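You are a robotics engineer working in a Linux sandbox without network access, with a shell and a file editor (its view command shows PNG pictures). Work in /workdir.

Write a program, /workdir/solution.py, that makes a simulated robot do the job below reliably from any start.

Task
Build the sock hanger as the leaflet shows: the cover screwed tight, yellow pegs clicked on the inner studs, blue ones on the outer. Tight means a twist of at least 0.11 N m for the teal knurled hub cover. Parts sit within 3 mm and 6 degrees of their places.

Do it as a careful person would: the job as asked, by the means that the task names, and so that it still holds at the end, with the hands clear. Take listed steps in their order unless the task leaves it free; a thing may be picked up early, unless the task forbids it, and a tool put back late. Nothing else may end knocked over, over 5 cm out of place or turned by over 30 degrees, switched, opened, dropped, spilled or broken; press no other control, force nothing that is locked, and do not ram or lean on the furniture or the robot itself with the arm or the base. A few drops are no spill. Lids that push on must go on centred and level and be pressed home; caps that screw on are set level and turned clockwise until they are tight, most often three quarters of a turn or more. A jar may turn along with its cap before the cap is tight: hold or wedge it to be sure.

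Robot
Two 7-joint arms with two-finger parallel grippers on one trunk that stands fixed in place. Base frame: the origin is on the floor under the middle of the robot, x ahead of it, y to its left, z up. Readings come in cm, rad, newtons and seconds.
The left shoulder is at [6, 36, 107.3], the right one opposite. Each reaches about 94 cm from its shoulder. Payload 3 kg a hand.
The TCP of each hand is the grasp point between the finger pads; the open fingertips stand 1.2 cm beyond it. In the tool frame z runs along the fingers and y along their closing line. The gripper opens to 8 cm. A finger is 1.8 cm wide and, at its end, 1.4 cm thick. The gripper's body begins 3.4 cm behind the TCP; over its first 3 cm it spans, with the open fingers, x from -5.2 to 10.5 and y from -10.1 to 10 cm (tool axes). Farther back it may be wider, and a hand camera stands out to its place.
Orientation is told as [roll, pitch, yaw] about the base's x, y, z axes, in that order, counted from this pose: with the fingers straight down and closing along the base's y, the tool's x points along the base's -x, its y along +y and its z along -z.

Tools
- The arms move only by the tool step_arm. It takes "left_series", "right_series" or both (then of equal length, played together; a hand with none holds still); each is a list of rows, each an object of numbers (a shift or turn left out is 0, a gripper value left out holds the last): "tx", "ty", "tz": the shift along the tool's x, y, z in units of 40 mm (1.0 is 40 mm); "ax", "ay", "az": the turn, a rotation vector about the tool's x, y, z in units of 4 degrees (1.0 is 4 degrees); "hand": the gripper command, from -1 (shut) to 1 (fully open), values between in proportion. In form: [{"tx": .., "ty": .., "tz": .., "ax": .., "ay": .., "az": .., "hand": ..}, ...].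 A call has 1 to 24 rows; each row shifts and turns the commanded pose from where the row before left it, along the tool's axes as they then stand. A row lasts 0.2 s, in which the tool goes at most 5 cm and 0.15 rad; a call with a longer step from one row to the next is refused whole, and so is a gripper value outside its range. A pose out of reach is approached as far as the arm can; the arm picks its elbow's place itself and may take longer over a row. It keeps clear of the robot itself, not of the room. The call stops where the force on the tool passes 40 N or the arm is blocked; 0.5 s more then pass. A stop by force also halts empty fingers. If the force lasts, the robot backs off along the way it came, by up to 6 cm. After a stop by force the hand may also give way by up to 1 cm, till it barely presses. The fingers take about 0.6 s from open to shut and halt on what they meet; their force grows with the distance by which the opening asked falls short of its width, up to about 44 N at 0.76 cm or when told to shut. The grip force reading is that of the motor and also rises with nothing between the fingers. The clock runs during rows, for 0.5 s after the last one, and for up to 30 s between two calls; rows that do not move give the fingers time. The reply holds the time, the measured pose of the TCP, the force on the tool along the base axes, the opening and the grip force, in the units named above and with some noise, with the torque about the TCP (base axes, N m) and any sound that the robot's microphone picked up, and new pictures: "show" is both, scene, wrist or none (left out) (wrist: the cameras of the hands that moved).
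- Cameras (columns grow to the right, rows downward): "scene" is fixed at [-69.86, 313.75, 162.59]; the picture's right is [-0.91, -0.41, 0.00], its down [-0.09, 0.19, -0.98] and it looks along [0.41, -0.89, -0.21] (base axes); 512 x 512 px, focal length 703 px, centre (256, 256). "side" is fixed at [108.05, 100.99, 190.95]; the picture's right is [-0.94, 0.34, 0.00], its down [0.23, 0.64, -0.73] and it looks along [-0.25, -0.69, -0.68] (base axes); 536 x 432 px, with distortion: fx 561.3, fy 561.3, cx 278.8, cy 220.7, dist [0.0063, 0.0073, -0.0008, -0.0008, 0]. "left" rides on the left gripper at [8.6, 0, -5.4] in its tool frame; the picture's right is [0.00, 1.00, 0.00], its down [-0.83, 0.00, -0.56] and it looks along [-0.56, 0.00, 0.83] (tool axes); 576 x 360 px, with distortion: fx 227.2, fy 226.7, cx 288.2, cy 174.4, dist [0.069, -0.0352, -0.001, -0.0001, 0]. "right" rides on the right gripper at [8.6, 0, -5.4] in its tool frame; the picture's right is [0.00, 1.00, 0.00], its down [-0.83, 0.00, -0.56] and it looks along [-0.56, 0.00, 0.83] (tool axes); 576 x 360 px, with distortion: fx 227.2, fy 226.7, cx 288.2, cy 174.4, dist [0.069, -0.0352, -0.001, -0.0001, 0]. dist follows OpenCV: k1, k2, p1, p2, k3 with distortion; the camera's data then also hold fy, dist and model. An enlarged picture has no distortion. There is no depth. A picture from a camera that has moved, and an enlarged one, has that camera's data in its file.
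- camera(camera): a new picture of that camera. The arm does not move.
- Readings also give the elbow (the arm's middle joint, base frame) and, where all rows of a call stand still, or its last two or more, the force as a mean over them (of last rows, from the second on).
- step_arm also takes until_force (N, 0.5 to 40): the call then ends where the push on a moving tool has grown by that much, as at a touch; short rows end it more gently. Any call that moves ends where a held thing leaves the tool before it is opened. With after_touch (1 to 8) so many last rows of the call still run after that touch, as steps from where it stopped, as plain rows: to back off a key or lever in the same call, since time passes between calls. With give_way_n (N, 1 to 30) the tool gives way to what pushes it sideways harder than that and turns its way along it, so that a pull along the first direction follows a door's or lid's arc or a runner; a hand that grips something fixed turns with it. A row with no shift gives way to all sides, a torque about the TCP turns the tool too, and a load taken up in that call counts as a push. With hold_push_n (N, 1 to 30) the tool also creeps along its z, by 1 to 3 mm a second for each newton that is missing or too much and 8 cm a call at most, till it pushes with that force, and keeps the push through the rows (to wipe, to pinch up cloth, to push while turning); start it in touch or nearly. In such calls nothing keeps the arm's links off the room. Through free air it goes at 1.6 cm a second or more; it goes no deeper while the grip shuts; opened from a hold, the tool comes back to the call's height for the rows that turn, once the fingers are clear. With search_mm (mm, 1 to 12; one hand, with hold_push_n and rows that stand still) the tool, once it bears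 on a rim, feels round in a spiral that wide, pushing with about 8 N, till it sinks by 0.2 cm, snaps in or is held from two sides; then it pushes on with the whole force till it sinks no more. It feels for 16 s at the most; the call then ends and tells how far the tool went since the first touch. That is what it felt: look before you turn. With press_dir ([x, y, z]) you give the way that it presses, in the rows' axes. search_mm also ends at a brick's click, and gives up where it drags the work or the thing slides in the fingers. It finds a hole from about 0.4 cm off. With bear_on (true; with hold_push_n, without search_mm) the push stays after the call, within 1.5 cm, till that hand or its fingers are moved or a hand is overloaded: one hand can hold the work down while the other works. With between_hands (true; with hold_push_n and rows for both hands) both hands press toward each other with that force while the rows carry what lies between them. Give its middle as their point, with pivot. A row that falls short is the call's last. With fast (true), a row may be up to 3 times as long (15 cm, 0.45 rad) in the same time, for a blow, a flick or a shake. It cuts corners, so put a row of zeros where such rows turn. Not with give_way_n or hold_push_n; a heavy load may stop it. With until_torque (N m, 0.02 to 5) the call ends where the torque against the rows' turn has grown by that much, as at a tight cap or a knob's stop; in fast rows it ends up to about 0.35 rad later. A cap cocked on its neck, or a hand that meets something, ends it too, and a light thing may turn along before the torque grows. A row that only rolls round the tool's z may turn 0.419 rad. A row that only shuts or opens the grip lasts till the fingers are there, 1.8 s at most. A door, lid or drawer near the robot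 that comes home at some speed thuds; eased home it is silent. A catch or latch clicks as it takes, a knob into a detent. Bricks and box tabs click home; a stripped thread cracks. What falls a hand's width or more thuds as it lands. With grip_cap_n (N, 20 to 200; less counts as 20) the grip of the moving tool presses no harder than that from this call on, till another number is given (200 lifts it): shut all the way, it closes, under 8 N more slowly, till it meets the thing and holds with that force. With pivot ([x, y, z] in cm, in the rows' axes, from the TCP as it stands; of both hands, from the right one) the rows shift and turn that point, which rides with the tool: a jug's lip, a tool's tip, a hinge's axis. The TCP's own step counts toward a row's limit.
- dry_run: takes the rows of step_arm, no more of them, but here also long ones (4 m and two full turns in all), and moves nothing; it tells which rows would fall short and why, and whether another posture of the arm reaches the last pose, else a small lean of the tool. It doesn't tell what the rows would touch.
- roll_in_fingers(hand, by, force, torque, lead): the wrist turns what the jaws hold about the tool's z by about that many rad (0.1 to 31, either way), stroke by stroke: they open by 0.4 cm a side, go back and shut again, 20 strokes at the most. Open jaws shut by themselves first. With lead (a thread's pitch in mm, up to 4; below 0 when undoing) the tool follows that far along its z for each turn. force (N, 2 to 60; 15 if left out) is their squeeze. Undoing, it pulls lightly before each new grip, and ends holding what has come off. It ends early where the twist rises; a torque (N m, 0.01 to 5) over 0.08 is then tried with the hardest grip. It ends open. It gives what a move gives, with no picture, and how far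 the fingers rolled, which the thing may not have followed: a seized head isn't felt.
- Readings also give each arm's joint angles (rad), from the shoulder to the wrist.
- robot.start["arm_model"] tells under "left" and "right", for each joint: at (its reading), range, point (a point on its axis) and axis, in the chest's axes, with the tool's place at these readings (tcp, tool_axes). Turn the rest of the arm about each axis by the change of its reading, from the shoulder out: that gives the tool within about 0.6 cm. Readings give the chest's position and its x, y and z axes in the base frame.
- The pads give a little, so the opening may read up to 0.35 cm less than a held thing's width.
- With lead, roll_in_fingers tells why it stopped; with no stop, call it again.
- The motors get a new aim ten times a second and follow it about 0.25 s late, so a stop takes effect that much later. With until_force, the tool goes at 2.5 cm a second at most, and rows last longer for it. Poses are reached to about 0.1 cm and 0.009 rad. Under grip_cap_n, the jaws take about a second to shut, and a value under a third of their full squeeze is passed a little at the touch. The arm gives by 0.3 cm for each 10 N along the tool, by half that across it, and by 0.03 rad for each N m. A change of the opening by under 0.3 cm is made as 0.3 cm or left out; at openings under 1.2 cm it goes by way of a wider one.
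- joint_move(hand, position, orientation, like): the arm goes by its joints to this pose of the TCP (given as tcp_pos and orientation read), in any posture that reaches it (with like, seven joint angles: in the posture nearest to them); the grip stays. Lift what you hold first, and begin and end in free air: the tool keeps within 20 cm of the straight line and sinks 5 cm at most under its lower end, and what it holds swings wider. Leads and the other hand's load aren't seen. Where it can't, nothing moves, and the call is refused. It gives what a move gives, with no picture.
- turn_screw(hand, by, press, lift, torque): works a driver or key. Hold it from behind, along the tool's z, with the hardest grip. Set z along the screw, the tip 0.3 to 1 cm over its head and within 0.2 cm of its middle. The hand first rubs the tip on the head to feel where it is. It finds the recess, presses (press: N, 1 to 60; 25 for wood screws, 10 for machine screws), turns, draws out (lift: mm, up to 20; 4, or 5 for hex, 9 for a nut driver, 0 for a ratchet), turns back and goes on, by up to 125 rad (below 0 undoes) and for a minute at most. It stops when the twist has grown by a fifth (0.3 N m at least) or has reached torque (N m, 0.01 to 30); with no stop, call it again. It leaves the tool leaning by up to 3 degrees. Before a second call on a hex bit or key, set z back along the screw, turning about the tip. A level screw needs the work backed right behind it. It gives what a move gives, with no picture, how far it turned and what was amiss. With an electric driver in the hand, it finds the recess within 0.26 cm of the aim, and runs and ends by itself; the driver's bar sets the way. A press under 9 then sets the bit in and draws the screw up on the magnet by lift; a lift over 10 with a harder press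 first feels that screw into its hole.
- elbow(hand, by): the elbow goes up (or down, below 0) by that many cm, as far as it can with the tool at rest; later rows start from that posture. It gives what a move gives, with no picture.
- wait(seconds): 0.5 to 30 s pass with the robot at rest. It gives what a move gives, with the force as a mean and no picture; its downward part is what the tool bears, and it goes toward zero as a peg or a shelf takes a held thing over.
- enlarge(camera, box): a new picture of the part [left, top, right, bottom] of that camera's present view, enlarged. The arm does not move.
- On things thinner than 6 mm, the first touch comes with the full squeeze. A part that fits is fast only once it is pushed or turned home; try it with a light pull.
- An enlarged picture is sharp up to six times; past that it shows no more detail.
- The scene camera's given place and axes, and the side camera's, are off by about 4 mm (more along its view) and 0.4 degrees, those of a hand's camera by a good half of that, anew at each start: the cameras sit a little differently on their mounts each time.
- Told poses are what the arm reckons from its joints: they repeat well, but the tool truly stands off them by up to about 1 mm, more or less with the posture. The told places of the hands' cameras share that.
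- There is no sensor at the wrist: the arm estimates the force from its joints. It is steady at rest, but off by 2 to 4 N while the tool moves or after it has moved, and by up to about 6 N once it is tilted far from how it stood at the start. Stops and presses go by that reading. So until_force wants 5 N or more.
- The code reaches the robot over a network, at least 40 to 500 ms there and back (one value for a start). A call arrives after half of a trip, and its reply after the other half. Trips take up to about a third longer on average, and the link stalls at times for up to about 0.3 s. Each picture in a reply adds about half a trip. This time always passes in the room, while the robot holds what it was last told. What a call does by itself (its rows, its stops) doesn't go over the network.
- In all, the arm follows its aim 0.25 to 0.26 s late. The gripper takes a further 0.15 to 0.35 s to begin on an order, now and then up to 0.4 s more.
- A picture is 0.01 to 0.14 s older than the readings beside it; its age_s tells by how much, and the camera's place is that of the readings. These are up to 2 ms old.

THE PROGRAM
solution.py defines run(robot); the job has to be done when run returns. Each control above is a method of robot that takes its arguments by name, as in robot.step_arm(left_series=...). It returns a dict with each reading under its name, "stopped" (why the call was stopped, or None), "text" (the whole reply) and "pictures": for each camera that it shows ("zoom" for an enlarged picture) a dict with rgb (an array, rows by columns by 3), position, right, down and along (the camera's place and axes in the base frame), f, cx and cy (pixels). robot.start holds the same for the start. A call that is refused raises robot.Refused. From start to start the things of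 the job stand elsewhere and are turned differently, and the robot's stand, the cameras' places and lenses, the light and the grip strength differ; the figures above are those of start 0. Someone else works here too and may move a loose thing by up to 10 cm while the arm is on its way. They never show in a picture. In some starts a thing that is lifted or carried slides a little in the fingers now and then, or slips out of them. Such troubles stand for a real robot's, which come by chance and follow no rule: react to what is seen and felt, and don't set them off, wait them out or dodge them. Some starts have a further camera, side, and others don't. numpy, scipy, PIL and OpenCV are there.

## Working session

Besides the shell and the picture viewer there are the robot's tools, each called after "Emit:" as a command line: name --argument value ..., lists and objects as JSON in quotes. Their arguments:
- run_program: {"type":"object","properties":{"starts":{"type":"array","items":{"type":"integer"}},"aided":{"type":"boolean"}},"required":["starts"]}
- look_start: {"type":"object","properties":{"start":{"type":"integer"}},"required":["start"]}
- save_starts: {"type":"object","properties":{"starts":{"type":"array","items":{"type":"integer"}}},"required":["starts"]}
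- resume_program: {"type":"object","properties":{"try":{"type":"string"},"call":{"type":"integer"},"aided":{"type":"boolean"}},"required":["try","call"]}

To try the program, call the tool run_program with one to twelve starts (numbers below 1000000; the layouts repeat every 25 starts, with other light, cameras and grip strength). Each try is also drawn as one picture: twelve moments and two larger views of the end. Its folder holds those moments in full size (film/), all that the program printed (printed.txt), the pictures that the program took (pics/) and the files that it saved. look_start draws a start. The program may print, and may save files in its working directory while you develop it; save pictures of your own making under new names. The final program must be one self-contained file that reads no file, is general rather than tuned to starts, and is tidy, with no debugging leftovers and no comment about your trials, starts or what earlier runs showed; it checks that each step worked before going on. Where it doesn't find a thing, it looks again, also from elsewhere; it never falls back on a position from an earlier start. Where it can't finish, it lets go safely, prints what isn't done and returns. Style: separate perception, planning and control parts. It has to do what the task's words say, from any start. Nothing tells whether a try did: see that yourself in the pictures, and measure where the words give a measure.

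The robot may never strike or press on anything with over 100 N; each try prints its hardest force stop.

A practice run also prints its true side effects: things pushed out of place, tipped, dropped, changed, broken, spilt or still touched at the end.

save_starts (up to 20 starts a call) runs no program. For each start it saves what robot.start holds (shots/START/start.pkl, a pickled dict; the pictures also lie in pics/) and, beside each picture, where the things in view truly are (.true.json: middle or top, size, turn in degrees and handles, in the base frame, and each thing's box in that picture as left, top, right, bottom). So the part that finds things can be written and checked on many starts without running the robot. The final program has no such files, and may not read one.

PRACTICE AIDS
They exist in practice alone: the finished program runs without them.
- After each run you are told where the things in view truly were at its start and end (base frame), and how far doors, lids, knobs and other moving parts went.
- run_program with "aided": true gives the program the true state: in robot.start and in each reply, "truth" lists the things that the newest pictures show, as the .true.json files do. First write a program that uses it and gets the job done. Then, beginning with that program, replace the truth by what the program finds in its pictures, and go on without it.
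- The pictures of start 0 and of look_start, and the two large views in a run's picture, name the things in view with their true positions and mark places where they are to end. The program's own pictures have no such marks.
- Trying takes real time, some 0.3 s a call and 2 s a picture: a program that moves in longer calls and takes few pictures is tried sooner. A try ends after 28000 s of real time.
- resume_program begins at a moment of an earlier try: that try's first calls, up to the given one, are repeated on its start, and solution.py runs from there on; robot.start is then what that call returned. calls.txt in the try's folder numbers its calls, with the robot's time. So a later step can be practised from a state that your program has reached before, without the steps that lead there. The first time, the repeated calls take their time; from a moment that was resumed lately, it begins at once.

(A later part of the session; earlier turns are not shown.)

```bash
cd /workdir && cat src/42_bench.py src/45_plan.py
```

```text
class Bench:
    """What is known to be on the table, and which places of the hanger are filled.

    `loose` parts have known poses; `hunches` have been glimpsed, but how they lie is yet to be found out;
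    `doubts` are places where a close look did not bear out what had been seen from above.
    """

    def __init__(self):
        self.table = self.top = self.backdrop = self.hub = self.board = self.site = None
        self.loose, self.hunches, self.doubts = [], [], []
        self.filled = set()
        self.skews = [0.0] * SPOKES

    def seat(self, kind, spoke=0):
        return self.hub.pose @ seat_frame(kind, spoke, self.skews[spoke])

    def vacant(self, kind):
        return [k for k in range(1 if kind == "cover" else SPOKES) if (kind, k) not in self.filled]

    def supply(self, kind):
        return [thing for thing in self.loose if thing.kind == kind]

    def missing(self, kind):
        return len(self.vacant(kind)) - len(self.supply(kind))

    def astray(self, thing):
        """Whether an arm or a peg lies so that it cannot be fitted straight away."""
        return thing.kind != "cover" and not thing.upright or thing.kind == "arm" and thing.pose[2, 3] > self.table + 0.25

    def strays(self):
        return sorted(filter(self.astray, self.loose), key=lambda thing: -thing.middle[2])

    def crowd(self):
        """The loose things that the hanger would meet if it turned."""
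        return [thing for thing in self.loose if thing.distance_to(self.hub.middle) < STAR_RADIUS + 1]

    def askew(self, limit):
        return [spoke for spoke, skew in enumerate(self.skews) if abs(skew) > limit]

    def fitted(self):
        return [Thing(kind, self.seat(kind, spoke)) for kind, spoke in sorted(self.filled)]

    def hanger(self):
        return [self.hub] + self.fitted()

    def others(self, without=None):
        """Everything but the hanger."""
        return [thing for thing in self.loose + self.hunches + [self.board] if thing not in (None, without)]

    def things(self, without=None):
        """Everything, less one loose thing or, given the hub, less the hanger."""
        return self.others(without) + ([] if without is self.hub else self.hanger())

    def blockers(self, target):
        """The things that may hide a part of the target."""
        return placed(thing for thing in self.hanger() + self.loose if 0.6 < np.linalg.norm(thing.middle - target.middle) < 16)

    def forget(self, thing):
        if thing in self.loose:
            self.loose.remove(thing)

    def doubt(self, thing):
        """Marks a loose part that may have moved as yet to be examined."""
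        self.forget(thing)
        self.hunches.append(thing)

    def admit(self, thing):
        """Takes in a part that has been examined: as fitted if it sits in a vacant place, else as loose."""
        height = (thing.pose[2, 3] if thing.upright else thing.corners[:, 2].min()) - self.table
        if thing.upright:
            thing.pose = flat_frame(*thing.pose[:3, 3], yaw_of(thing.pose))
        if height < 0.2:
            thing.pose = shifted(thing.pose, z=-height)
        for spoke in self.vacant(thing.kind) if thing.upright or thing.kind in STUDS and thing.pose[2, 2] > 0.98 else ():
            off = inverse(self.seat(thing.kind, spoke)) @ thing.pose
            if (math.hypot(*off[:2, 3]) < 0.6 and abs(off[2, 3]) < (0.85 if thing.kind == "cover" else 0.3)
                    and (thing.kind != "arm" or abs(yaw_of(off)) < 0.1)):
                return self.filled.add((thing.kind, spoke))
        self.loose.append(thing)

    def read(self, survey, untouched):
        """Takes over what a survey shows, and tells whether that is all; `untouched` parts are taken to lie flat."""
        pose = survey.hub()
        if pose is None:
            return False
        kept = [thing for thing in self.loose if not untouched and survey.showing(thing) > 0.68]
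        self.top, self.backdrop, self.loose, self.hunches = survey.top, survey.backdrop, [], []
        self.read_hub(survey, pose)
        self.read_board(survey)
        self.loose += [thing for thing in kept if all(thing.kind != peg.kind or math.dist(thing.middle, peg.middle) > 2 for peg in self.loose)]
        self.filled -= {(kind, spoke) for kind, spoke in self.filled if (kind != "arm" or self.vacant("cover"))
                        and survey.showing(Thing(kind, self.seat(kind, spoke))) < 0.3}
        spared = [thing.outline for thing in self.things() if thing.kind == "arm"]
        flat = [Thing("arm", pose) for pose in survey.bars(self.missing("arm"), spared)]
        if self.missing("cover"):
            flat.append(Thing("cover", survey.cover(self.hub.pose)))
        (self.loose if untouched else self.hunches).extend(flat)
        for colour in filter(self.missing, STUDS):
            self.hunches += [Thing(colour, pose) for pose in survey.patches(colour, self.missing(colour) + 1, self.things())]
        return all(sum(thing.kind == kind for thing in self.hunches) >= self.missing(kind) for kind in ("arm", *STUDS))

    def read_hub(self, survey, pose):
        self.hub = Thing("hub", pose)
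        views = survey.nearest_views(self.hub.middle, 4)
        if self.table is None:
            self.site = pose = fit_pose(HUB, pose, views, (1, 1, 1, 0, 0, 0.02), (0.6, 0.45) + STAGES).pose
            self.table = survey.table = pose[2, 3]
        self.hub.pose = fit_pose(HUB_OUTLINE, pose, [view.tints() for view in views], (1, 1, 0, 0, 0, 0.1),
                                 (0.45,) + STAGES, placed(self.fitted())).pose

    def read_board(self, survey):
        pose = survey.board()
        self.board = None if pose is None else Thing("board", pose)
        if self.board:
            pegs = filter(None, (survey.standing_peg(pose @ frame(pin)) for pin in BOARD_PINS))
            self.loose += [peg for peg in pegs if all(math.dist(peg.middle, place) > 2 for place in self.doubts)]

    def read_cover(self, view):
        """The cover on its post, from a close picture; the hub is put under it. None if it is not there."""
        pegs = placed(thing for thing in self.fitted() if thing.kind in STUDS)
        start = shifted(frame(self.hub.pose[:3, 3]), z=(ARM_SIDE + THREAD_START) / 2)
        start = search_pose(COVER, start, [view], (0.9, 0.9, 0.3, 0, 0, 0), 0.15, pegs)
        fit = fit_pose(COVER, start, [view], (0.3, 0.3, 0.4, 0.005, 0.005, 0), blockers=pegs)
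        if fit.support < 0.5:
            return None
        self.hub.pose = flat_frame(*fit.pose[:2, 3], self.hub.pose[2, 3], yaw_of(self.hub.pose))
        return Thing("cover", frame(fit.pose[:3, 3]))

    def read_hanger(self, view):
        """Finds the hub's turn by its hook, and the skews of its arms, in a picture of the whole; tells whether all show."""
        hub, tints = self.hub, [view.tints()]
        hub.pose = search_pose(HUB_OUTLINE, hub.pose, tints, (0, 0, 0, 0, 0, math.pi), 0.2, placed(self.fitted()), lever=11)
        fit = fit_pose(HUB_OUTLINE, hub.pose, tints, (0.1, 0.1, 0, 0, 0, 0.1), blockers=placed(self.fitted()))
        hub.pose, supports = fit.pose, [fit.support]
        for spoke in range(SPOKES):
            arm = Thing("arm", hub.pose @ spoke_frame(spoke))
            start = search_pose(ARM, arm.pose, [view], (0, 0, 0, 0, 0, 0.08), 0.2, self.blockers(arm), lever=ARM_END)
            fit = fit_pose(ARM, start, [view], (0.04, 0.04, 0, 0, 0, 0.05), blockers=self.blockers(arm))
            self.skews[spoke] = wrap(yaw_of(fit.pose) - yaw_of(arm.pose))
            supports.append(fit.support)
        return min(supports) > 0.4


# ============================================================================
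# Planning
# ============================================================================

FINGERS_DOWN = np.diag([-1.0, 1.0, -1.0])
CAMERA_IN_TOOL = frame((8.6, 0, -5.4), np.array([[0, 1, 0], [-0.8267, 0, -0.5626], [-0.5626, 0, 0.8267]]).T)
ALL_ROUND = np.radians(np.arange(0, 360, 15))
ARM_HOLD, KNOB_HOLD, PEG_HOLD = 3.3, 2.0, 4.7
SLANT_LIMIT = math.radians(38)
# Pushes for a part that cannot be gripped, the best first: how far, and the fingertips' height over its middle.
SHOVES = ((3.5, -0.15), (2.0, -0.15), (2.0, 0.3), (1.0, -0.15), (1.0, 0.3))


def tool_pose(position, yaw, lean=0.0):
    """Fingers down, the camera on the side opposite to `yaw`; a lean lifts the camera's side."""
    return frame(position, rotation((0, 0, yaw)) @ rotation((0, lean, 0)) @ FINGERS_DOWN)


def tool_angles(pose):
    """The yaw and the lean of a tool pose."""
    yaw = math.atan2(-pose[0, 1], pose[1, 1])
    return yaw, math.atan2(-heading(yaw) @ pose[:2, 2], -pose[2, 2])


def vantage(point, yaw, lean, distance):
    """The tool pose from which the camera looks straight at a point."""
    camera = tool_pose((0, 0, 0), yaw, lean) @ CAMERA_IN_TOOL
    return tool_pose(point - apply(camera, (0, 0, distance)), yaw, lean)


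class Reach:
    """Where one arm can put its tool."""

    def __init__(self, shoulder):
        self.shoulder = shoulder
        self.sign = math.copysign(1.0, shoulder[1])

    def bearing(self, position):
        return math.atan2(position[1] - self.shoulder[1], position[0] - self.shoulder[0])

    def middle_yaw(self, position):
        """The tool's yaw at which the last joint stands in the middle of its range."""
        return self.bearing(position) - 0.785 * self.sign

    def wrist_turn(self, pose):
        return wrap(tool_angles(pose)[0] - self.middle_yaw(pose[:3, 3]))

    def slack(self, pose):
        """How many cm are left before the arm is stretched."""
        flange = pose[:3, 3] - 20.7 * pose[:3, 2] - self.shoulder
        along = flange @ pose[:3, 2]
        return 71.9 - math.hypot(math.sqrt(max(flange @ flange - along ** 2, 0.0)) - 8.8, along)

    def strain(self, pose):
        """A cost that grows toward the arm's limits and is infinite beyond them."""
        slack, turn, (yaw, lean) = self.slack(pose), abs(self.wrist_turn(pose)), tool_angles(pose)
        steepest = 1.4 if abs(wrap(yaw - self.bearing(pose[:3, 3]))) < 1.9 else 0.75
        if slack < 0.9 or turn > 2.72 or not -0.6 < lean < steepest or abs(pose[2, 1]) > 0.4:
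            return math.inf
        return 0.4 * max(3.5 - slack, 0) + 2 * max(turn - 2.4, 0)

    def drawn_in(self, pose, slack=1.5):
        """The pose, moved toward the shoulder as far as it takes to reach it."""
        toward = self.shoulder[:2] - pose[:2, 3]
        for _ in range(200):
            if self.slack(pose) >= slack:
                break
            pose = shifted(pose, *(0.2 * toward / np.linalg.norm(toward)))
        return pose

    def path(self, start, goal, step):
        """Poses from start to goal, turning the wrist the way that its range allows."""
        (yaw0, lean0), (yaw1, lean1) = tool_angles(start), tool_angles(goal)
        turn = self.wrist_turn(goal) - self.wrist_turn(start) + self.middle_yaw(goal[:3, 3]) - self.middle_yaw(start[:3, 3])
        rolls = [rotvec(tool_pose(p[:3, 3], *tool_angles(p))[:3, :3].T @ p[:3, :3]) for p in (start, goal)]
        shift = goal[:3, 3] - start[:3, 3]
        angle = math.hypot(turn, lean1 - lean0) + np.linalg.norm(rolls[1] - rolls[0])
        count = max(1, math.ceil(np.linalg.norm(shift) / step), math.ceil(angle / min(0.14, 0.06 * step)))
        slack = min(self.slack(start), self.slack(goal), 1.8) - 0.3
        while True:
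            poses = [self.drawn_in(tool_pose(start[:3, 3] + t * shift, yaw0 + t * turn, lean0 + t * (lean1 - lean0))
                                   @ frame(axes=rotation(rolls[0] + t * (rolls[1] - rolls[0]))), slack)
                     for t in np.arange(1, count + 1) / count]
            if all(gap(a, b)[0] < 4.9 for a, b in zip([start] + poses, poses)):
                return poses
            count += 2


class Terrain:
    """The heights of the table and of some things on it, each widened by a margin."""

    def __init__(self, bench, things, margin):
        pieces = []
        for thing in things:
            if thing.upright:
                pieces += [(points[:, 2].max(), points) for points in (apply(thing.pose, p) for p in thing.shape.pieces)]
                continue
            for points in (apply(thing.pose, skin) for skin in thing.shape.skins):
                levels = np.linspace(points[:, 2].min(), points[:, 2].max(), 6)
                pieces += [(high, points[points[:, 2] >= low]) for low, high in zip(levels, levels[1:])]
        heights = np.zeros(MAP_SIZE, np.float32)
        for top, points in sorted(pieces, key=lambda piece: piece[0]):
            map_paint(heights, hull_of(points), float(top - bench.table))
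        self.table = bench.table
        self.heights = cv2.dilate(np.maximum(heights, bench.backdrop), map_disc(2 * margin + 0.1))

    def clearance(self, points):
        return float((points[:, 2] - self.table - map_value(self.heights, points)).min())

    def admits(self, tool, opening):
        """Whether the gripper has room at this pose."""
        return self.clearance(apply(tool, gripper_cloud(opening))) > 0.1

    def bare(self, points):
        return not map_value(self.heights, points).any()

    def elbow_room(self):
        """A map of the distance to the nearest thing."""
        return MAP_CELL * cv2.distanceTransform((self.heights == 0).astype(np.uint8), cv2.DIST_L2, 5)


class Grip:
    """A way to hold a part: the tool's pose in the part's frame, the jaws' opening before and their width on it.

    `release` is the pose in which the part is let go, seen from the one in which it comes to rest.
    """

    def __init__(self, pose, opening, width, cost=0.0, release=np.eye(4)):
        self.pose, self.opening, self.width, self.cost, self.release = pose, opening, width, cost, release

    def at_start(self, thing):
        return thing.squared @ self.pose

    def at_goal(self, goal):
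        return goal @ self.release @ self.pose


def tip_height(lean):
    """How far the TCP stands above the lowest corner of the fingertips."""
    return FINGERTIP * math.cos(lean) + FINGER_HALF * abs(math.sin(lean))


def by_corner(point, yaw, lean, side):
    """The tool's pose that puts a corner of the fingertips at a point: the camera's side (1) or the other (-1)."""
    return tool_pose(point - apply(tool_pose((0, 0, 0), yaw, lean), (side * FINGER_HALF, 0, FINGERTIP)), yaw, lean)


def side_grip(along=ARM_HOLD, yaw=0.0, lean=0.0, cost=0.0):
    return Grip(tool_pose((along, 0, 0.55 + tip_height(lean)), yaw, lean), 2.4, 1.33, cost)


def stud_grip(yaw, lean):
    corner = np.append(0.45 * heading(yaw) + (STUDS["yellow"], 0), ARM_SIDE + 0.12)
    return Grip(by_corner(corner, yaw, lean, -1), 2.2, 0.5, 3 + 6 * lean)


def righting_grip(side):
    """The inner stud of an arm that lies on its side; let go nearly upright, the arm tips onto its foot."""
    corner, edge = np.array([STUDS["yellow"], -0.15 * side, ARM_SIDE + 0.12]), frame((0, -0.68 * side, 0))
    return Grip(by_corner(corner, side * math.pi / 2, 1.42, -1), 2.2, 0.5, 2, edge @ roll_frame(0.45 * side) @ inverse(edge))
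< truncated lines 304-345 >
..., 1.25, 1)) for yaw in BOTH_WAYS for lean in LEANS]
    + [lying_grip(PEG_SPINE, quarter, (0, across), yaw, lean, 7.8, PEG_TOP - 0.05, 2 + abs(across))
       for quarter in range(4) for across in (0, 0.45, -0.45) for yaw in CROSSWISE for lean in LEANS])))
# The knob of the screwed-on cover, held so that the gripper's body lies between two spokes and
# the camera rides above the pegs.
HANGER_GRIPS = [Grip(tool_pose((0, 0, ARM_SIDE + 2.2), k * math.pi / 3, 0.13), 4.6, 3.08) for k in range(SPOKES)]
# The flat faces of an arm's outer peg; the gripper leans away from the hub.
STRAIGHTENING_GRIP = Grip(tool_pose((0, 0, 3.7), math.pi, -0.3), 4.2, 1.14)


class Transfer:
    """A plan: this hand takes that thing by this grip and brings it to the goal."""

    def __init__(self, cost, hand, thing, grip, goal, spoke):
        self.cost, self.hand, self.thing, self.grip, self.goal, self.spoke = cost, hand, thing, grip, goal, spoke


def approaches(hands, thing, grips, terrain):
    """The hands and grips that can take a thing from above, each with the tool's pose."""
    for hand, grip in itertools.product(hands, grips):
        tool = grip.at_start(thing)
        if tool[2, 2] < -0.7 and hand.reach.strain(tool) < math.inf and terrain.admits(tool, grip.opening):
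            yield hand, grip, tool


def plan_transfer(hands, thing, grips, goals, at_start, at_goal):
    """The cheapest way to bring a thing to one of the goals, given as (pose, cost, spoke); None if there is none."""
    options = []
    for hand, grip, start in approaches(hands, thing, grips, at_start):
        turn = hand.reach.wrist_turn(start)
        cost = grip.cost + hand.misgivings[grip] + hand.reach.strain(start) + 0.1 * abs(turn - hand.reach.wrist_turn(hand.pose))
        for goal, extra, spoke in goals:
            end = grip.at_goal(goal)
            total = cost + extra + hand.reach.strain(end)
            if total < math.inf:
                options.append(Transfer(total + 0.15 * abs(hand.reach.wrist_turn(end) - turn), hand, thing, grip, goal, spoke))
    options.sort(key=lambda option: option.cost)
    return next((option for option in options if at_goal.admits(option.grip.at_goal(option.goal), option.grip.opening)), None)


def cheapest(plans):
    return min(filter(None, plans), key=lambda plan: plan.cost, default=None)


def plan_fitting(bench, hand, thing):
    """How to bring a loose part to a vacant place of the hanger, or None."""
    if bench.astray(thing):
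        return None
    goals = []
    around = Terrain(bench, bench.others(thing), 0.6)
    for spoke in bench.vacant(thing.kind):
        seat = bench.seat(thing.kind, spoke)
        if thing.kind == "cover":
            goals += [(seat @ flat_frame(0, 0, 0, yaw), 0.0, spoke) for yaw in ALL_ROUND[::3]]
        elif thing.kind == "arm" and around.bare(apply(seat, ARM.cloud)):
            goals.append((seat, 0.05 * thing.distance_to(bench.hub.middle), spoke))
        elif thing.kind in STUDS and depth_in(bench.top, seat[:2, 3]) > 1.0 and around.bare(apply(seat, ring(0.8, 0))):
            goals += [(seat @ flat_frame(0, 0, 0, yaw), 0.0, spoke) for yaw in BOTH_WAYS]
    at_start = Terrain(bench, bench.things(thing), 0.2)
    at_goal = at_start if thing.kind in STUDS else around
    return plan_transfer([hand], thing, FIT_GRIPS[thing.kind], goals, at_start, at_goal)


def lies(thing):
    """The ways to put a thing down, each with the grips that are to take it next: upright, or else as it lies."""
    yield frame(-apply(inverse(thing.pose), thing.middle) * (1, 1, 0)), FIT_GRIPS[thing.kind]
    if thing.kind in SPINES and thing.squared[2, 2] < 0.5:
        own = SPINES[thing.kind][0]
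        spine = thing.squared @ own
        pose = roll_frame(math.atan2(spine[2, 1], spine[2, 2])) @ inverse(own)
        yield shifted(pose, z=-apply(pose, thing.shape.corners)[:, 2].min()), UPENDING_GRIPS[thing.kind]


def free_spots(bench, thing, lie, hand, grips):
    """Places, as goals, where a thing is out of the way and the hand can take it again by one of these grips."""
    around = Terrain(bench, bench.things(thing), 1.0)
    shunned = [(pose[:3, 3], STAR_RADIUS + 2.5) for pose in (bench.site, bench.hub.pose)]
    shunned += [(other.middle, 12.0) for other in bench.strays() + bench.hunches if other is not thing]
    centres, radii = np.array([centre[:2] for centre, _ in shunned]), np.array([radius for _, radius in shunned])
    places = [(0.1 * math.dist(place, thing.middle[:2]) + 0.5 * max(10 - depth_in(bench.top, place), 0), place)
              for place in grid(np.arange(56.0, 84.0, 3.0), np.arange(-54.0, 55.0, 3.0))]
    for cost, place in sorted(places, key=lambda item: item[0]):
        for yaw in ALL_ROUND[::24 if thing.kind == "cover" else 3]:
            there = Thing(thing.kind, flat_frame(*place, bench.table, yaw) @ lie)
            points = footprint([there])
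            if ((np.linalg.norm(points[:, None, :2] - centres, axis=2) > radii).all() and around.bare(points)
                    and min(depth_in(bench.top, point) for point in hull_of(points)) > 2.5
                    and any(hand.reach.strain(tool) < 0.3 for _, _, tool in approaches([hand], there, grips, around))):
                yield there.pose, cost, None


def plan_aside(bench, hands, fitter, thing, grips):
    """How to lay a loose thing where it is out of the way and the fitting hand can take it; None if there is no way."""
    terrain = Terrain(bench, bench.things(thing), 0.2)
    if any(approaches(hands, thing, grips, terrain)):
        for lie, next_grips in lies(thing):
            spots = list(itertools.islice(free_spots(bench, thing, lie, fitter, next_grips), 200 if bench.astray(thing) else 60))
            plan = plan_transfer(hands, thing, grips, spots, terrain, terrain)
            if plan:
                return plan
    return None


def hindrances(bench, hands, thing):
    """The fewest things that have to give way before a part can be taken; the hub stands for the whole hanger."""
    movable = {other: Terrain(bench, [other], 0.2) for other in bench.loose
               if other is not thing and math.dist(other.middle, thing.middle) < 22}
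    movable[bench.hub] = Terrain(bench, bench.hanger(), 0.2)
    fixed = Terrain(bench, filter(None, [bench.board]), 0.2)
    options = [[other for other, terrain in movable.items() if not terrain.admits(tool, grip.opening)]
               for _, grip, tool in approaches(hands, thing, CARRY_GRIPS[thing.kind], fixed)]
    return min(options, key=lambda option: len(option) + 1.5 * (bench.hub in option), default=[])


def plan_shove(bench, hands, thing):
    """How to push an arm or a peg toward free room with the shut fingers: (hand, start, end), or None."""
    full, rest = Terrain(bench, bench.things(), 0.2), Terrain(bench, bench.things(thing), 0.2)
    room, (own, half) = rest.elbow_room(), SPINES[thing.kind]
    points = apply(thing.pose @ own, grid((0, -0.85 * half, 0.85 * half), [0], [0]))
    for (stroke, height), angle in itertools.product(SHOVES, sorted(ALL_ROUND, key=lambda angle: 0.5 * math.cos(angle) - min(
            map_value(room, thing.middle[:2] + 4 * heading(angle)), 5))):
        way = np.append(heading(angle), 0)
        if rest.clearance(footprint([thing]) + stroke * way) < -0.9 or depth_in(bench.top, thing.middle + stroke * way) < 3:
            continue
        for point, lean, yaw, hand in itertools.product(points, LEANS + (0.6,), ALL_ROUND, hands):
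            tools = [tool_pose(point + (tip_height(lean) + height) * UP + along * way, yaw, lean)
                     for along in np.linspace(-2.8, stroke - 1.6, 4)]
            if (all(hand.reach.strain(tool) < math.inf and rest.admits(tool, 0.0) for tool in tools)
                    and full.admits(tools[0], 0.0)):
                return hand, tools[0], tools[-1]
    return None


def site_cost(bench, left, right, pose, room):
    """How ill a pose of the hub suits the work that is left; `room` maps the distance to what must stay."""
    centre = pose[:3, 3]
    spare, inside = map_value(room, centre) - STAR_RADIUS, depth_in(bench.top, centre)
    if spare < 0.7 or inside < 9:
        return math.inf
    knob = tool_pose(centre + (ARM_SIDE + KNOB_HOLD) * UP, right.middle_yaw(centre))
    cost = 2 * max(2.5 - spare, 0) + 0.5 * max(STAR_RADIUS - 1 - inside, 0) + 3 * right.strain(knob)
    cost += sum(left.strain(pose @ spoke_frame(k) @ FIT_GRIPS["arm"][0].pose) for k in bench.vacant("arm"))
    return cost


def standing_room(bench):
    """The distance to the things that are not to be moved out of the way."""
    return Terrain(bench, filter(None, [bench.board]), 0).elbow_room()


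def hanger_points(bench, pose):
    """Points all over the hanger if its hub were at this pose."""
    return apply(pose @ inverse(bench.hub.pose), footprint(bench.hanger()))


def plan_site(bench, left, right):
    """The pose of the hub at which both hands can work on the hanger and it has room to turn, or None."""
    room = standing_room(bench)
    around = Terrain(bench, bench.others(), 1.0)
    now = bench.hub.pose
    sites = []
    for x, y in itertools.product(np.arange(60.0, 73.0), np.arange(-8.0, 20.0)):
        crowd = sum(np.clip(STAR_RADIUS + 1 - thing.distance_to((x, y)), 0, 12) * (0.04 if thing.kind == "arm" else 0.2)
                    for thing in bench.loose)
        poses = [flat_frame(x, y, now[2, 3], yaw) for yaw in np.radians(np.arange(0, 60, 5))]
        costs = [site_cost(bench, left, right, pose, room) for pose in poses]
        if min(costs) < math.inf:
            sites.append((min(costs) + crowd + 0.02 * math.dist((x, y), now[:2, 3]), poses[int(np.argmin(costs))]))
    options = []
    for cost, site in sorted(sites, key=lambda site: site[0])[:30]:
        for k in range(SPOKES):
            pose = site @ flat_frame(0, 0, 0, k * math.pi / 3)
            points = hanger_points(bench, pose)
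            overhang = max(-min(depth_in(bench.top, p) for p in hull_of(points)), 0)
            turn = abs(wrap(yaw_of(pose) - yaw_of(now)))
            options.append((cost + site_cost(bench, left, right, pose, room) + 0.3 * turn + 0.2 * overhang
                            + 3 * (not around.bare(points)), pose))
    cost, pose = min(options, key=lambda option: option[0], default=(math.inf, None))
    return pose if cost < math.inf else None


def obstacles(bench, goal):
    """The loose things that lie where the hanger is to go, or on its way if it has loose arms and must stay low."""
    now = bench.hub.pose
    turn, shift = wrap(yaw_of(goal) - yaw_of(now)), goal[:3, 3] - now[:3, 3]
    shares = np.linspace(0, 1, 25) if bench.filled and bench.vacant("cover") else [1.0]
    points = np.vstack([hanger_points(bench, shifted(now @ flat_frame(0, 0, 0, t * turn), *(t * shift))) for t in shares])
    return [thing for thing in bench.loose if not Terrain(bench, [thing], 0.8).bare(points)]


def plan_carrying(bench, hands, goals):
    """How to bring the hub, with all that is on it, to one of the goals; None if there is no way."""
    terrain = Terrain(bench, bench.others(), 0.4)
    grips = CARRY_GRIPS["hub"] if bench.vacant("cover") else HANGER_GRIPS
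    return plan_transfer(hands, bench.hub, grips, goals, terrain, terrain)


def plan_shelters(bench, thing):
    """Poses of the hub, as goals, at which the hanger leaves room to take a part."""
    room, now = Terrain(bench, bench.others(), 0).elbow_room(), bench.hub.pose
    return [(flat_frame(*place, now[2, 3], yaw_of(now)), 0.1 * math.dist(place, now[:2, 3]), None)
            for place in grid(np.arange(60.0, 77.0, 2.0), np.arange(-10.0, 42.0, 2.0))
            if map_value(room, place) > STAR_RADIUS + 1.3 and depth_in(bench.top, place) > 13
            and thing.distance_to(place) > STAR_RADIUS + 8]


def turned_poses(bench):
    """Other poses of the hub on its site at which the hanger lies clear of everything else."""
    around, yaw = Terrain(bench, bench.others(), 0.6), yaw_of(bench.hub.pose)
    poses = [flat_frame(*bench.site[:2, 3], bench.table, yaw + angle) for angle in np.radians(np.arange(15, 350, 10))]
    return [pose for pose in poses if around.bare(hanger_points(bench, pose))]


def plan_turn(bench, hand, kind):
    """The pose to which to turn the hanger so that many vacant studs of a kind come within reach, or None."""
    def easy(seat):
        tools = [seat @ tool_pose((0, 0, PEG_HOLD), yaw) for yaw in CROSSWISE]
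        return depth_in(bench.top, seat[:2, 3]) > 2 and min(map(hand.reach.strain, tools)) < 0.3

    def merit(pose):
        counts = {colour: sum(easy(pose @ seat_frame(colour, k)) for k in bench.vacant(colour)) for colour in STUDS}
        return 10 * counts[kind] + sum(counts.values()) - 0.2 * gap(bench.hub.pose, pose)[1]

    for pose in sorted(turned_poses(bench), key=merit, reverse=True):
        turned = copy.copy(bench)
        turned.hub = Thing("hub", pose)
        plan = cheapest(plan_fitting(turned, hand, thing) for thing in bench.supply(kind))
        if plan and hand.reach.strain(plan.grip.at_goal(plan.goal)) < 0.6 and depth_in(bench.top, plan.goal[:2, 3]) > 2:
            return pose
    return None


def slant(hub, spoke):
    """By what angle a spoke points ahead or back; two hands have room beside each other only where this is small."""
    return abs(wrap(yaw_of(hub @ spoke_frame(spoke)) + math.pi / 2, math.pi))


def plan_sideways(bench, spokes):
    """Poses of the hub, as goals, at which as many of these spokes as possible point to the sides."""
    slants = [(pose, [slant(pose, spoke) for spoke in spokes]) for pose in turned_poses(bench)]
    return [(pose, 3 * np.minimum(angles, SLANT_LIMIT).sum(), None) for pose, angles in slants if min(angles) < SLANT_LIMIT - 0.1]


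def plan_straightening(bench, hands, spoke):
    """How the hand on an arm's side gets its jaws round the outer peg, or None."""
    peg, terrain = Thing("blue", bench.seat("blue", spoke)), Terrain(bench, bench.others(), 0.2)
    hand = max(hands, key=lambda hand: hand.reach.sign * peg.pose[1, 0])
    if slant(bench.hub.pose, spoke) > SLANT_LIMIT:
        return None
    return plan_transfer([hand], peg, [STRAIGHTENING_GRIP], [(peg.pose, 0.0, spoke)], terrain, terrain)


def plan_view(bench, reach, pose, opening):
    """A pose for a picture, drawn in and raised as far as it has to be."""
    terrain = Terrain(bench, bench.things(), 1.2)
    pose = reach.drawn_in(pose)
    return reach.drawn_in(shifted(pose, z=max(0.5 - terrain.clearance(apply(pose, gripper_cloud(opening))), 0)))


def plan_route(reach, start, goal, points, terrain):
    """Waypoints up, across and down that keep the tool's points above the terrain."""
    level = max(pose[2, 3] + 0.9 - terrain.clearance(apply(pose, points)) for pose in [start] + reach.path(start, goal, 1.2))
    route = [shifted(pose, z=level - pose[2, 3]) for pose in (start, goal) if level > pose[2, 3] + 0.05]
    return route + [goal]
```

```bash
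cd /workdir && cat src/50_control.py src/55_handling.py
```

```text
# ============================================================================
# Control
# ============================================================================

FULL_OPENING = 8.0


class Mishap(Exception):
    """A step did not go as planned; the table has to be looked over again."""


class Load:
    """A thing in the jaws, with its pose in the tool's frame."""

    def __init__(self, thing, held, grip):
        self.thing, self.held, self.grip = thing, held, grip


class Hand:
    """One arm with its gripper and camera; `misgivings` make the grips dearer that have lately ended in a mishap."""

    # How far (cm) the tool gives way outward for each newton with which it presses down.
    GIVE = 0.013

    def __init__(self, rig, side):
        self.rig, self.side = rig, side
        start = rig.reading
        self.reach = Reach(np.array(start["chest position"]) + start["arm_model"][side]["point"][0])
        self.lens = start["pictures"][side]
        self.mount, self.calibrated = np.zeros(6), False
        self.bias, self.offset, self.skew = np.zeros(3), np.zeros(3), np.eye(3)
        self.load = self.last_grip = None
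        self.pressing = False
        self.misgivings = collections.Counter()

    def read(self, name):
        return self.rig.reading[f"{self.side}_{name}"]

    @property
    def position(self):
        return self.read("tcp_pos") + self.offset + self.bias

    @property
    def pose(self):
        """The tool's pose as read, brought in line with the camera's place in the last picture."""
        turn = Rotation.from_euler("xyz", self.read("orientation")).as_matrix()
        return frame(self.position, self.skew @ turn @ FINGERS_DOWN)

    @property
    def width(self):
        return self.read("grip_width")

    @property
    def push(self):
        """The force with which the tool presses down."""
        return self.read("force")[2]

    @property
    def twisted(self):
        """Whether the upper arm has rolled so far that the shoulder's joints may run out of range."""
        return abs(self.read("joint angles")[2]) > 1.0

    @property
    def holding(self):
        return abs(self.width - self.load.grip.width) < 0.3

    @property
    def load_pose(self):
        return self.pose @ self.load.held

    def tool_for(self, pose):
        """The tool's pose that puts the load at this pose."""
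        return pose @ inverse(self.load.held)

    def step(self, rows, **options):
        """Plays rows; tells whether nothing stopped them and none fell short."""
        reply = self.rig.call("step_arm", **{f"{self.side}_series": rows}, **options)
        return not reply["stopped"] and "out of reach" not in reply["text"]

    def move(self, *goals, step=4.5, opening=None, **options):
        """Goes through the poses by `step` cm a row, halting at each; tells whether nothing stopped it."""
        poses = [self.pose]
        for goal in goals:
            poses += self.reach.path(poses[-1], goal, step) + [goal]
        poses.pop()
        for first in range(1, len(poses), 24):
            rows, last = [], poses[first - 1]
            for pose in poses[first:first + 24]:
                change = inverse(last) @ pose
                values = np.concatenate([change[:3, 3] / 4, np.degrees(rotvec(change[:3, :3])) / 4])
                rows.append(dict(zip(("tx", "ty", "tz", "ax", "ay", "az"), map(float, values))))
                if opening is not None:
                    rows[-1]["hand"] = 2 * opening / FULL_OPENING - 1
                last = pose
            if not self.step(rows, **options):
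                return False
        return True

    def shift_rows(self, shift, count):
        shift = self.pose[:3, :3].T @ shift / (4 * count)
        return [dict(zip(("tx", "ty", "tz"), map(float, shift)))] * count

    def nudge(self, x=0.0, y=0.0, z=0.0, step=0.5):
        """Shifts the commanded pose along the base axes, whatever the tool bears on."""
        count = min(max(1, math.ceil(math.hypot(x, y, z) / step)), 23)
        return self.step(self.shift_rows((x, y, z), count) + [{}])

    def lower(self, pose):
        """Goes gently down to a pose, or till the load bears on something."""
        if not self.move(pose, step=0.4, until_force=9):
            self.nudge(z=max(self.push - 2, 0) / 30)

    def settle(self, pose):
        """Brings the load to a pose as closely as the arm can."""
        if not self.move(self.tool_for(pose), step=1.5):
            raise Mishap(f"the {self.load.thing.kind} part cannot be brought to its place")
        for _ in range(4):
            error = pose[:3, 3] - self.load_pose[:3, 3]
            if math.hypot(*error[:2]) < 0.055 and abs(error[2]) < 0.08:
                break
            self.nudge(*(0.7 * error))

    def press(self, push, **options):
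        """Presses down on what lies under the tool without sliding over it; returns how far the arm gives way outward."""
        give = self.GIVE * push * heading(self.reach.bearing(self.position))
        self.step(self.shift_rows((*-give, 0), 2) + [{}] * 2, hold_push_n=push, **options)
        return give

    def screw(self, angle, push, torque):
        """Turns the tool clockwise about its axis while pressing down, at most till the twist has grown by `torque`."""
        give, count = self.press(push), min(math.ceil(abs(angle) / 0.05), 24)
        if self.step([{"az": math.degrees(angle) / (4 * count)}] * count, hold_push_n=push, until_torque=torque):
            self.nudge(*give, max(self.push - 2, 0) / 20)

    def untwist(self, pose):
        """Goes to a pose in free air by the joints, in the posture with the elbow straight up."""
        out = pose[:2, 3] - self.reach.shoulder[:2]
        like = [-self.reach.sign * math.atan2(out[1], out[0]), 0.2, 0.0, 2.0, 0.0, 1.0, -1.0]
        self.rig.call("joint_move", hand=self.side, position=pose[:3, 3].tolist(),
                      orientation=[0.0, 0.0, tool_angles(pose)[0]], like=like)

    def open(self, opening):
        self.step([{"hand": 2 * opening / FULL_OPENING - 1}])

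    def view_of(self, picture):
        view = View(dict(picture, position=picture["position"] + self.bias), self.mount)
        view.tool = view.told @ inverse(CAMERA_IN_TOOL)
        view.blockers = [(Shape(screens=gripper_pieces(self.width)), view.tool)]
        self.offset = self.offset + view.tool[:3, 3] - self.position
        self.skew = rotation(rotvec(view.tool[:3, :3] @ self.pose[:3, :3].T @ self.skew))
        return view

    def picture(self):
        return self.view_of(self.rig.call("camera", camera=self.side)["pictures"][self.side])

    def close_up(self, points, border=0.5):
        """An enlarged picture that holds these points."""
        camera = self.pose @ CAMERA_IN_TOOL
        wide = View(dict(self.lens, position=camera[:3, 3], right=camera[:3, 0], down=camera[:3, 1],
                         along=camera[:3, 2]), self.mount)
        pixels = np.clip(wide.project(points), 0, wide.size)
        half = np.ptp(pixels, axis=0) / 2 + border * wide.scale(np.mean(points, axis=0))
        half = wide.size / 2 * np.clip((2 * half / wide.size).max(), 1 / 6, 1)
        middle = np.clip((pixels.min(0) + pixels.max(0)) / 2, half, wide.size - half)
        corners = [int(v) for v in np.concatenate([middle - half, middle + half]).round()]
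        return self.view_of(self.rig.call("enlarge", camera=self.side, box=corners)["pictures"]["zoom"])


class Rig:
    """The robot with its latest readings."""

    def __init__(self, robot):
        self.robot, self.reading = robot, dict(robot.start)
        self.left, self.right = self.hands = Hand(self, "left"), Hand(self, "right")

    def call(self, name, **arguments):
        try:
            reply = getattr(self.robot, name)(**arguments)
        except self.robot.Refused as refusal:
            raise Mishap(f"the robot refused a call: {refusal}") from None
        self.reading.update(reply)
        return reply

    def heard(self, sound):
        return any(line.startswith("heard") and sound in line for line in self.reading["text"].splitlines())


class Sighting:
    """How a kind of part is looked for close up: how far off it may be, and what counts as seen."""

    def __init__(self, spans, sigma, least):
        self.spans, self.sigma, self.least = spans, sigma, least

    def fit(self, shape, pose, view, basis, blockers=()):
        start = search_pose(shape, pose, [view], self.spans, 0.11, blockers, basis)
        fits = [fit_pose(shape, start, [view], self.sigma, blockers=blockers, basis=basis)]
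        if fits[0].support < 0.8:
            fits.append(fit_pose(shape, pose, [view], self.sigma, blockers=blockers, basis=basis))
        return max(fits, key=lambda fit: fit.support)


# A resting part may be off along the table; a held one slides between the pads and tips about their line;
# a fitted peg may lean on its stud.
RESTING = {
    "hub": Sighting((0.9, 0.9, 0, 0, 0, 0.1), (1, 1, 0.25, 0, 0, 0.2), 0.55),
    "arm": Sighting((0.7, 0.7, 0, 0, 0, 0.08), (2, 2, 0.05, 0, 0, 0.3), 0.62),
    "cover": Sighting((0.9, 0.9, 0, 0, 0, 0), ROUND, 0.55),
    **dict.fromkeys(STUDS, Sighting((0.7, 0.7, 0, 0, 0, 0.1), (1, 1, 0.05, 0.01, 0.01, 0.2), 0.5)),
}
HELD = Sighting((0.55, 0, 0.33, 0, 0.2, 0), (0.3, 0.1, 0.12, 0.01, 0.08, 0.015), 0.45)
SEATED = {
    "arm": Sighting((0, 0, 0, 0, 0, 0), (0.3, 0.3, 0.3, 0.02, 0.05, 0.05), 0.45),
    **dict.fromkeys(STUDS, Sighting((0.3, 0.3, 0, 0.16, 0, 0), (0.3, 0.3, 0.2, 0.08, 0.05, 0.1), 0.45)),
}


class Handler:
    """Looking at things, taking them and putting them down."""

    # Camera places over the table as (x, y to the hand's own side); the later rounds look from elsewhere.
    SURVEY_ROUNDS = (((82, 21), (65, 21)), ((80, 42), (70, 42), (70, 4)), ((80, 10), (74, 30), (62, 8)))
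    SURVEY_HEIGHT, HOVER, HOLD_DOWN = 108.0, 5.5, 24.0

    def __init__(self, robot):
        self.rig, self.bench = Rig(robot), Bench()
        self.setbacks = 0

    def fitter(self, kind):
        return self.rig.left if kind == "arm" else self.rig.right

    # Getting about

    def travel(self, hand, goal, opening=None):
        """Goes to a pose over whatever stands in the way, by way of the parking place if the posture needs it."""
        bench, carried = self.bench, hand.load and hand.load.thing
        points = gripper_cloud(round(max(hand.width, opening or 0) + 0.1, 1))
        if carried:
            own = hanger_points(bench, np.eye(4)) if carried is bench.hub else carried.shape.cloud
            points = np.vstack([points, apply(hand.load.held, own)])
        terrain = Terrain(bench, bench.things(carried), 1.2)
        self.make_way(hand)
        if hand.twisted and not carried:
            self.park(hand)
        for _ in range(2):
            route = plan_route(hand.reach, hand.pose, goal, points, terrain)
            arrived = hand.move(*route, step=3.5 if carried else 4.5, opening=opening)
            if carried:
                self.check_grip(hand)
            if arrived:
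                return
            if self.rig.reading["stopped"] or carried is bench.hub:
                break
            self.park(hand)
        raise Mishap(f"the {hand.side} hand did not get to where it was sent")

    def rise(self, hand, level):
        if hand.position[2] < level:
            hand.move(shifted(hand.pose, z=level - hand.position[2]), step=3)

    def park(self, hand):
        place = np.array([58.0, 64.0 * hand.reach.sign, self.SURVEY_HEIGHT - 6])
        pose = tool_pose(place, hand.reach.middle_yaw(place) - 0.6 * hand.reach.sign)
        if np.linalg.norm(hand.position - place) > 3:
            self.rise(hand, place[2] - 8)
            hand.move(pose)
        if abs(hand.read("joint angles")[2]) > 0.5 or np.linalg.norm(hand.position - place) > 3:
            hand.untwist(pose)

    def make_way(self, hand):
        for other in self.rig.hands:
            if other is not hand and not other.pressing:
                self.park(other)

    def face(self, hand, point, turn, lean, distance, opening):
        """Points the camera at a point, the wrist turned so far from its middle, and a little otherwise after a setback."""
        yaw = hand.reach.middle_yaw(point) + turn * hand.reach.sign + (0.0, 0.15, -0.3, 0.3, -0.15)[self.setbacks % 5]
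        pose = shifted(vantage(point, yaw, lean, distance), *heading(yaw))
        self.travel(hand, plan_view(self.bench, hand.reach, pose, opening), opening)

    # Looking

    def survey_views(self, places):
        views = []
        for hand in sorted(self.rig.hands, key=lambda hand: abs(hand.position[1])):
            self.make_way(hand)
            self.rise(hand, self.SURVEY_HEIGHT - 14)
            for x, y in places:
                hand.move(vantage(np.array([x, y * hand.reach.sign, self.SURVEY_HEIGHT]), math.pi, 0.6, 0), opening=FULL_OPENING)
                views.append(hand.picture())
        return views

    def take_stock(self):
        """Finds the hub and all parts that are still to be fitted; from more places while some are missing or mishaps recur."""
        bench, views, untouched = self.bench, [], not any(hand.last_grip for hand in self.rig.hands)
        for count, places in enumerate(self.SURVEY_ROUNDS, 1):
            views += self.survey_views(places)
            if count >= min(self.setbacks, len(self.SURVEY_ROUNDS)) and bench.read(Survey(views, bench.table), untouched):
                return
        if bench.hub is None:
            raise Mishap("the hub is not to be seen")

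    def examine(self, hunch):
        """Looks at a glimpsed part from three sides to find out how it lies."""
        bench, spot = self.bench, np.append(hunch.middle[:2], self.bench.table)
        if bench.missing(hunch.kind):
            hand = min(self.rig.hands, key=lambda hand: math.dist(hand.reach.shoulder, spot) - 6 * (hand is self.fitter(hunch.kind)))
            half, views = 8 if hunch.kind == "arm" else 6, []
            for turn in (1.9, 0.0, -1.9):
                self.face(hand, spot + UP, turn, 0.15, 22, FULL_OPENING)
                views.append(hand.close_up(spot + box(-half, half, -half, half, 1, 1), 0))
            known = [thing for thing in bench.things() if thing not in bench.hunches]
            fit = Scan(views, hunch, known, bench.table).fit()
            if fit.support > 0.55 and fit.count > 150:
                bench.admit(Thing(hunch.kind, fit.pose))
        bench.hunches.remove(hunch)

    def overview(self):
        """Finds how the covered hanger is turned and how its arms lie."""
        bench, hand = self.bench, self.rig.right
        self.travel(hand, hand.reach.drawn_in(vantage(bench.hub.pose[:3, 3], math.pi, 0.6, 27)), FULL_OPENING)
        view = hand.close_up(apply(bench.hub.pose, ring(STAR_RADIUS, 1)), 0.5)
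        self.locate_cover(view)
        if not bench.read_hanger(view):
            raise Mishap("the hanger does not look as it should")

    def locate(self, thing, view, blockers=()):
        """Corrects the pose of a resting thing from a close picture."""
        if thing is self.bench.hub and not self.bench.vacant("cover"):
            self.locate_cover(view)
            return
        sighting, basis = RESTING[thing.kind], inverse(thing.pose) @ frame(thing.middle)
        fit = sighting.fit(thing.shape, thing.pose, view, basis, self.bench.blockers(thing) + list(blockers))
        if fit.support < sighting.least:
            self.bench.forget(thing)
            self.bench.doubts.append(thing.middle)
            raise Mishap(f"the {thing.kind} part is not where it was")
        thing.pose = fit.pose

    def locate_cover(self, view):
        cover = self.bench.read_cover(view)
        if cover is None:
            self.bench.filled.discard(("cover", 0))
            raise Mishap("the cover is not where it was")
        return cover

    def locate_load(self, hand):
        """Corrects the pose of the load in the jaws; returns it as something that hides what lies behind."""
        load = hand.load
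        points = apply(load.held, load.thing.shape.corners)
        view = hand.close_up(apply(hand.pose, points[points[:, 0] > -4]), 0.7)
        fit = HELD.fit(load.thing.shape, view.tool @ load.held, view, inverse(load.held))
        if fit.support < HELD.least:
            raise Mishap(f"the {load.thing.kind} part has shifted in the jaws")
        load.held = inverse(view.tool) @ fit.pose
        return [(load.thing.shape, fit.pose)]

    def calibrate(self, hand):
        """Finds how the camera sits on its mount, from pictures of the hub from four sides."""
        hub = self.bench.hub
        views, poses = [], []
        for turn, lean in ((1.9, 0.0), (0.5, -0.25), (-0.9, 0.0), (-2.1, 0.45)):
            self.face(hand, hub.pose[:3, 3] + UP, turn, lean, 16, 5.0)
            views.append(hand.close_up(hub.corners, 0.9))
            self.locate(hub, views[-1])
            poses.append(hub.pose)
        mount, hub.pose = fit_mount(HUB, poses, views, hand.mount)
        if rate_pose(HUB, hub.pose, views, self.bench.blockers(hub)).support < 0.65:
            raise Mishap("the pictures of the hub do not agree")
        if any(other.calibrated for other in self.rig.hands):
            hand.bias = hand.bias + (0, 0, self.bench.table - hub.pose[2, 3])
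            hub.pose = shifted(hub.pose, z=self.bench.table - hub.pose[2, 3])
        self.bench.table, hand.mount, hand.calibrated = hub.pose[2, 3], mount, True

    # Taking and putting down

    def check_grip(self, hand):
        if not hand.holding:
            raise Mishap(f"the {hand.load.thing.kind} part is not in the jaws")

    def approach(self, plan):
        """Goes over the thing and looks at it close up; tells whether the plan still holds."""
        hand, thing, grip = plan.hand, plan.thing, plan.grip
        hand.last_grip, before = grip, thing.pose
        self.travel(hand, shifted(grip.at_start(thing), z=self.HOVER), grip.opening)
        self.locate(thing, hand.close_up(thing.corners, 0.9))
        distance, angle = gap(before, thing.pose)
        return distance < 0.9 and angle < 0.12 and hand.reach.slack(grip.at_start(thing)) > 0.4

    def take(self, planner):
        """Grips a thing as planned, planning anew if it lies otherwise than thought; returns the plan, if there is one."""
        for plan in itertools.islice(iter(planner, None), 4):
            if self.approach(plan):
                self.close_on(plan.hand, plan.thing, plan.grip)
                return plan
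        return None

    def close_on(self, hand, thing, grip):
        target = grip.at_start(thing)
        self.bench.forget(thing)
        if not hand.move(shifted(target, z=2.5), target, step=1.5, until_force=11):
            raise Mishap(f"the fingers met something over the {thing.kind} part")
        error = target[:3, 3] - hand.position
        if np.linalg.norm(error) > 0.16:
            hand.nudge(*(0.8 * error))
        hand.open(0)
        hand.load = Load(thing, inverse(hand.pose) @ thing.squared, grip)
        self.check_grip(hand)

    def let_go(self, hand, lift=3.5):
        opening = min(max(hand.load.grip.opening, hand.width + 1.0), FULL_OPENING)
        hand.load = None
        hand.open(opening)
        hand.move(shifted(hand.pose, z=lift), step=2)

    def put_down(self, hand, goal):
        """Puts the load down at a pose and looks whether it has stayed there."""
        thing, tool = hand.load.thing, hand.tool_for(goal @ hand.load.grip.release)
        self.travel(hand, shifted(tool, z=0.8))
        hand.lower(shifted(tool, z=-0.03))
        thing.pose = goal
        if thing is not self.bench.hub:
            self.bench.loose.append(thing)
        self.let_go(hand, self.HOVER)
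        self.locate(thing, hand.close_up(thing.corners, 0.9))

    def set_down(self, hand):
        """Lowers whatever is in the jaws till it bears on something, and lets go."""
        if hand.width > 0.2:
            hand.lower(shifted(hand.pose, z=min(self.bench.table + 1.5 - hand.position[2], 0)))
        self.let_go(hand)

    def unload(self, hand):
        """Lays a loose part in a sound grip aside; anything else is let go where it is."""
        thing, grip = hand.load.thing, hand.load.grip
        try:
            if hand.holding and thing is not self.bench.hub and self.bench.missing(thing.kind):
                hand.move(shifted(hand.pose, z=4), step=2)
                thing.pose = hand.pose @ inverse(grip.pose)
                plan = plan_aside(self.bench, [hand], self.fitter(thing.kind), thing, [grip])
                if plan:
                    self.put_down(hand, plan.goal)
        finally:
            if hand.load:
                self.set_down(hand)

    def transfer(self, planner):
        """Takes a thing and puts it down as planned; tells whether there was a way."""
        plan = self.take(planner)
        if plan:
            self.put_down(plan.hand, plan.goal)
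        return plan is not None

    def set_aside(self, thing):
        """Lays a loose thing where it is out of the way and within easy reach; tells whether there was a way."""
        return self.transfer(lambda: plan_aside(self.bench, self.rig.hands, self.fitter(thing.kind), thing, CARRY_GRIPS[thing.kind]))

    def carry_hanger(self, goals):
        """Brings the hanger to one of the goals; tells whether there was a way. What leant on it has to be examined anew."""
        bench = self.bench
        leaning = [thing for thing in bench.crowd() if bench.astray(thing)]
        if not self.transfer(lambda: plan_carrying(bench, self.rig.hands, goals)):
            return False
        for thing in leaning:
            bench.doubt(thing)
        return True

    def shove(self, thing):
        """Pushes a stray arm or peg a little way with the shut fingers; tells whether there was a way."""
        plan = self.bench.astray(thing) and plan_shove(self.bench, self.rig.hands, thing)
        if not plan:
            return False
        hand, start, end = plan
        self.travel(hand, shifted(start, z=self.HOVER), 0.0)
        self.locate(thing, hand.close_up(thing.corners, 0.9))
        hand.move(start, end, step=0.8, until_force=8)
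        hand.move(shifted(hand.pose, z=self.HOVER), step=2)
        thing.pose = shifted(thing.pose, *(end - start)[:3, 3] / 2)
        self.bench.doubt(thing)
        return True

    @contextlib.contextmanager
    def hub_held(self, hand, yaw):
        """Keeps the hanger still, the shut fingers pressing on the cover's knob."""
        self.travel(hand, tool_pose(self.bench.hub.pose[:3, 3] + 6.5 * UP, yaw), knob_grip(yaw).opening)
        cover = self.locate_cover(hand.close_up(self.bench.hub.corners, 0.5))
        hand.open(0)
        hand.lower(tool_pose(cover.pose[:3, 3] + (COVER_TOP + FINGERTIP) * UP, yaw))
        try:
            hand.press(self.HOLD_DOWN, bear_on=True)
            hand.pressing = True
            yield
        finally:
            hand.pressing = False
            hand.move(shifted(hand.pose, z=4), step=1)
```

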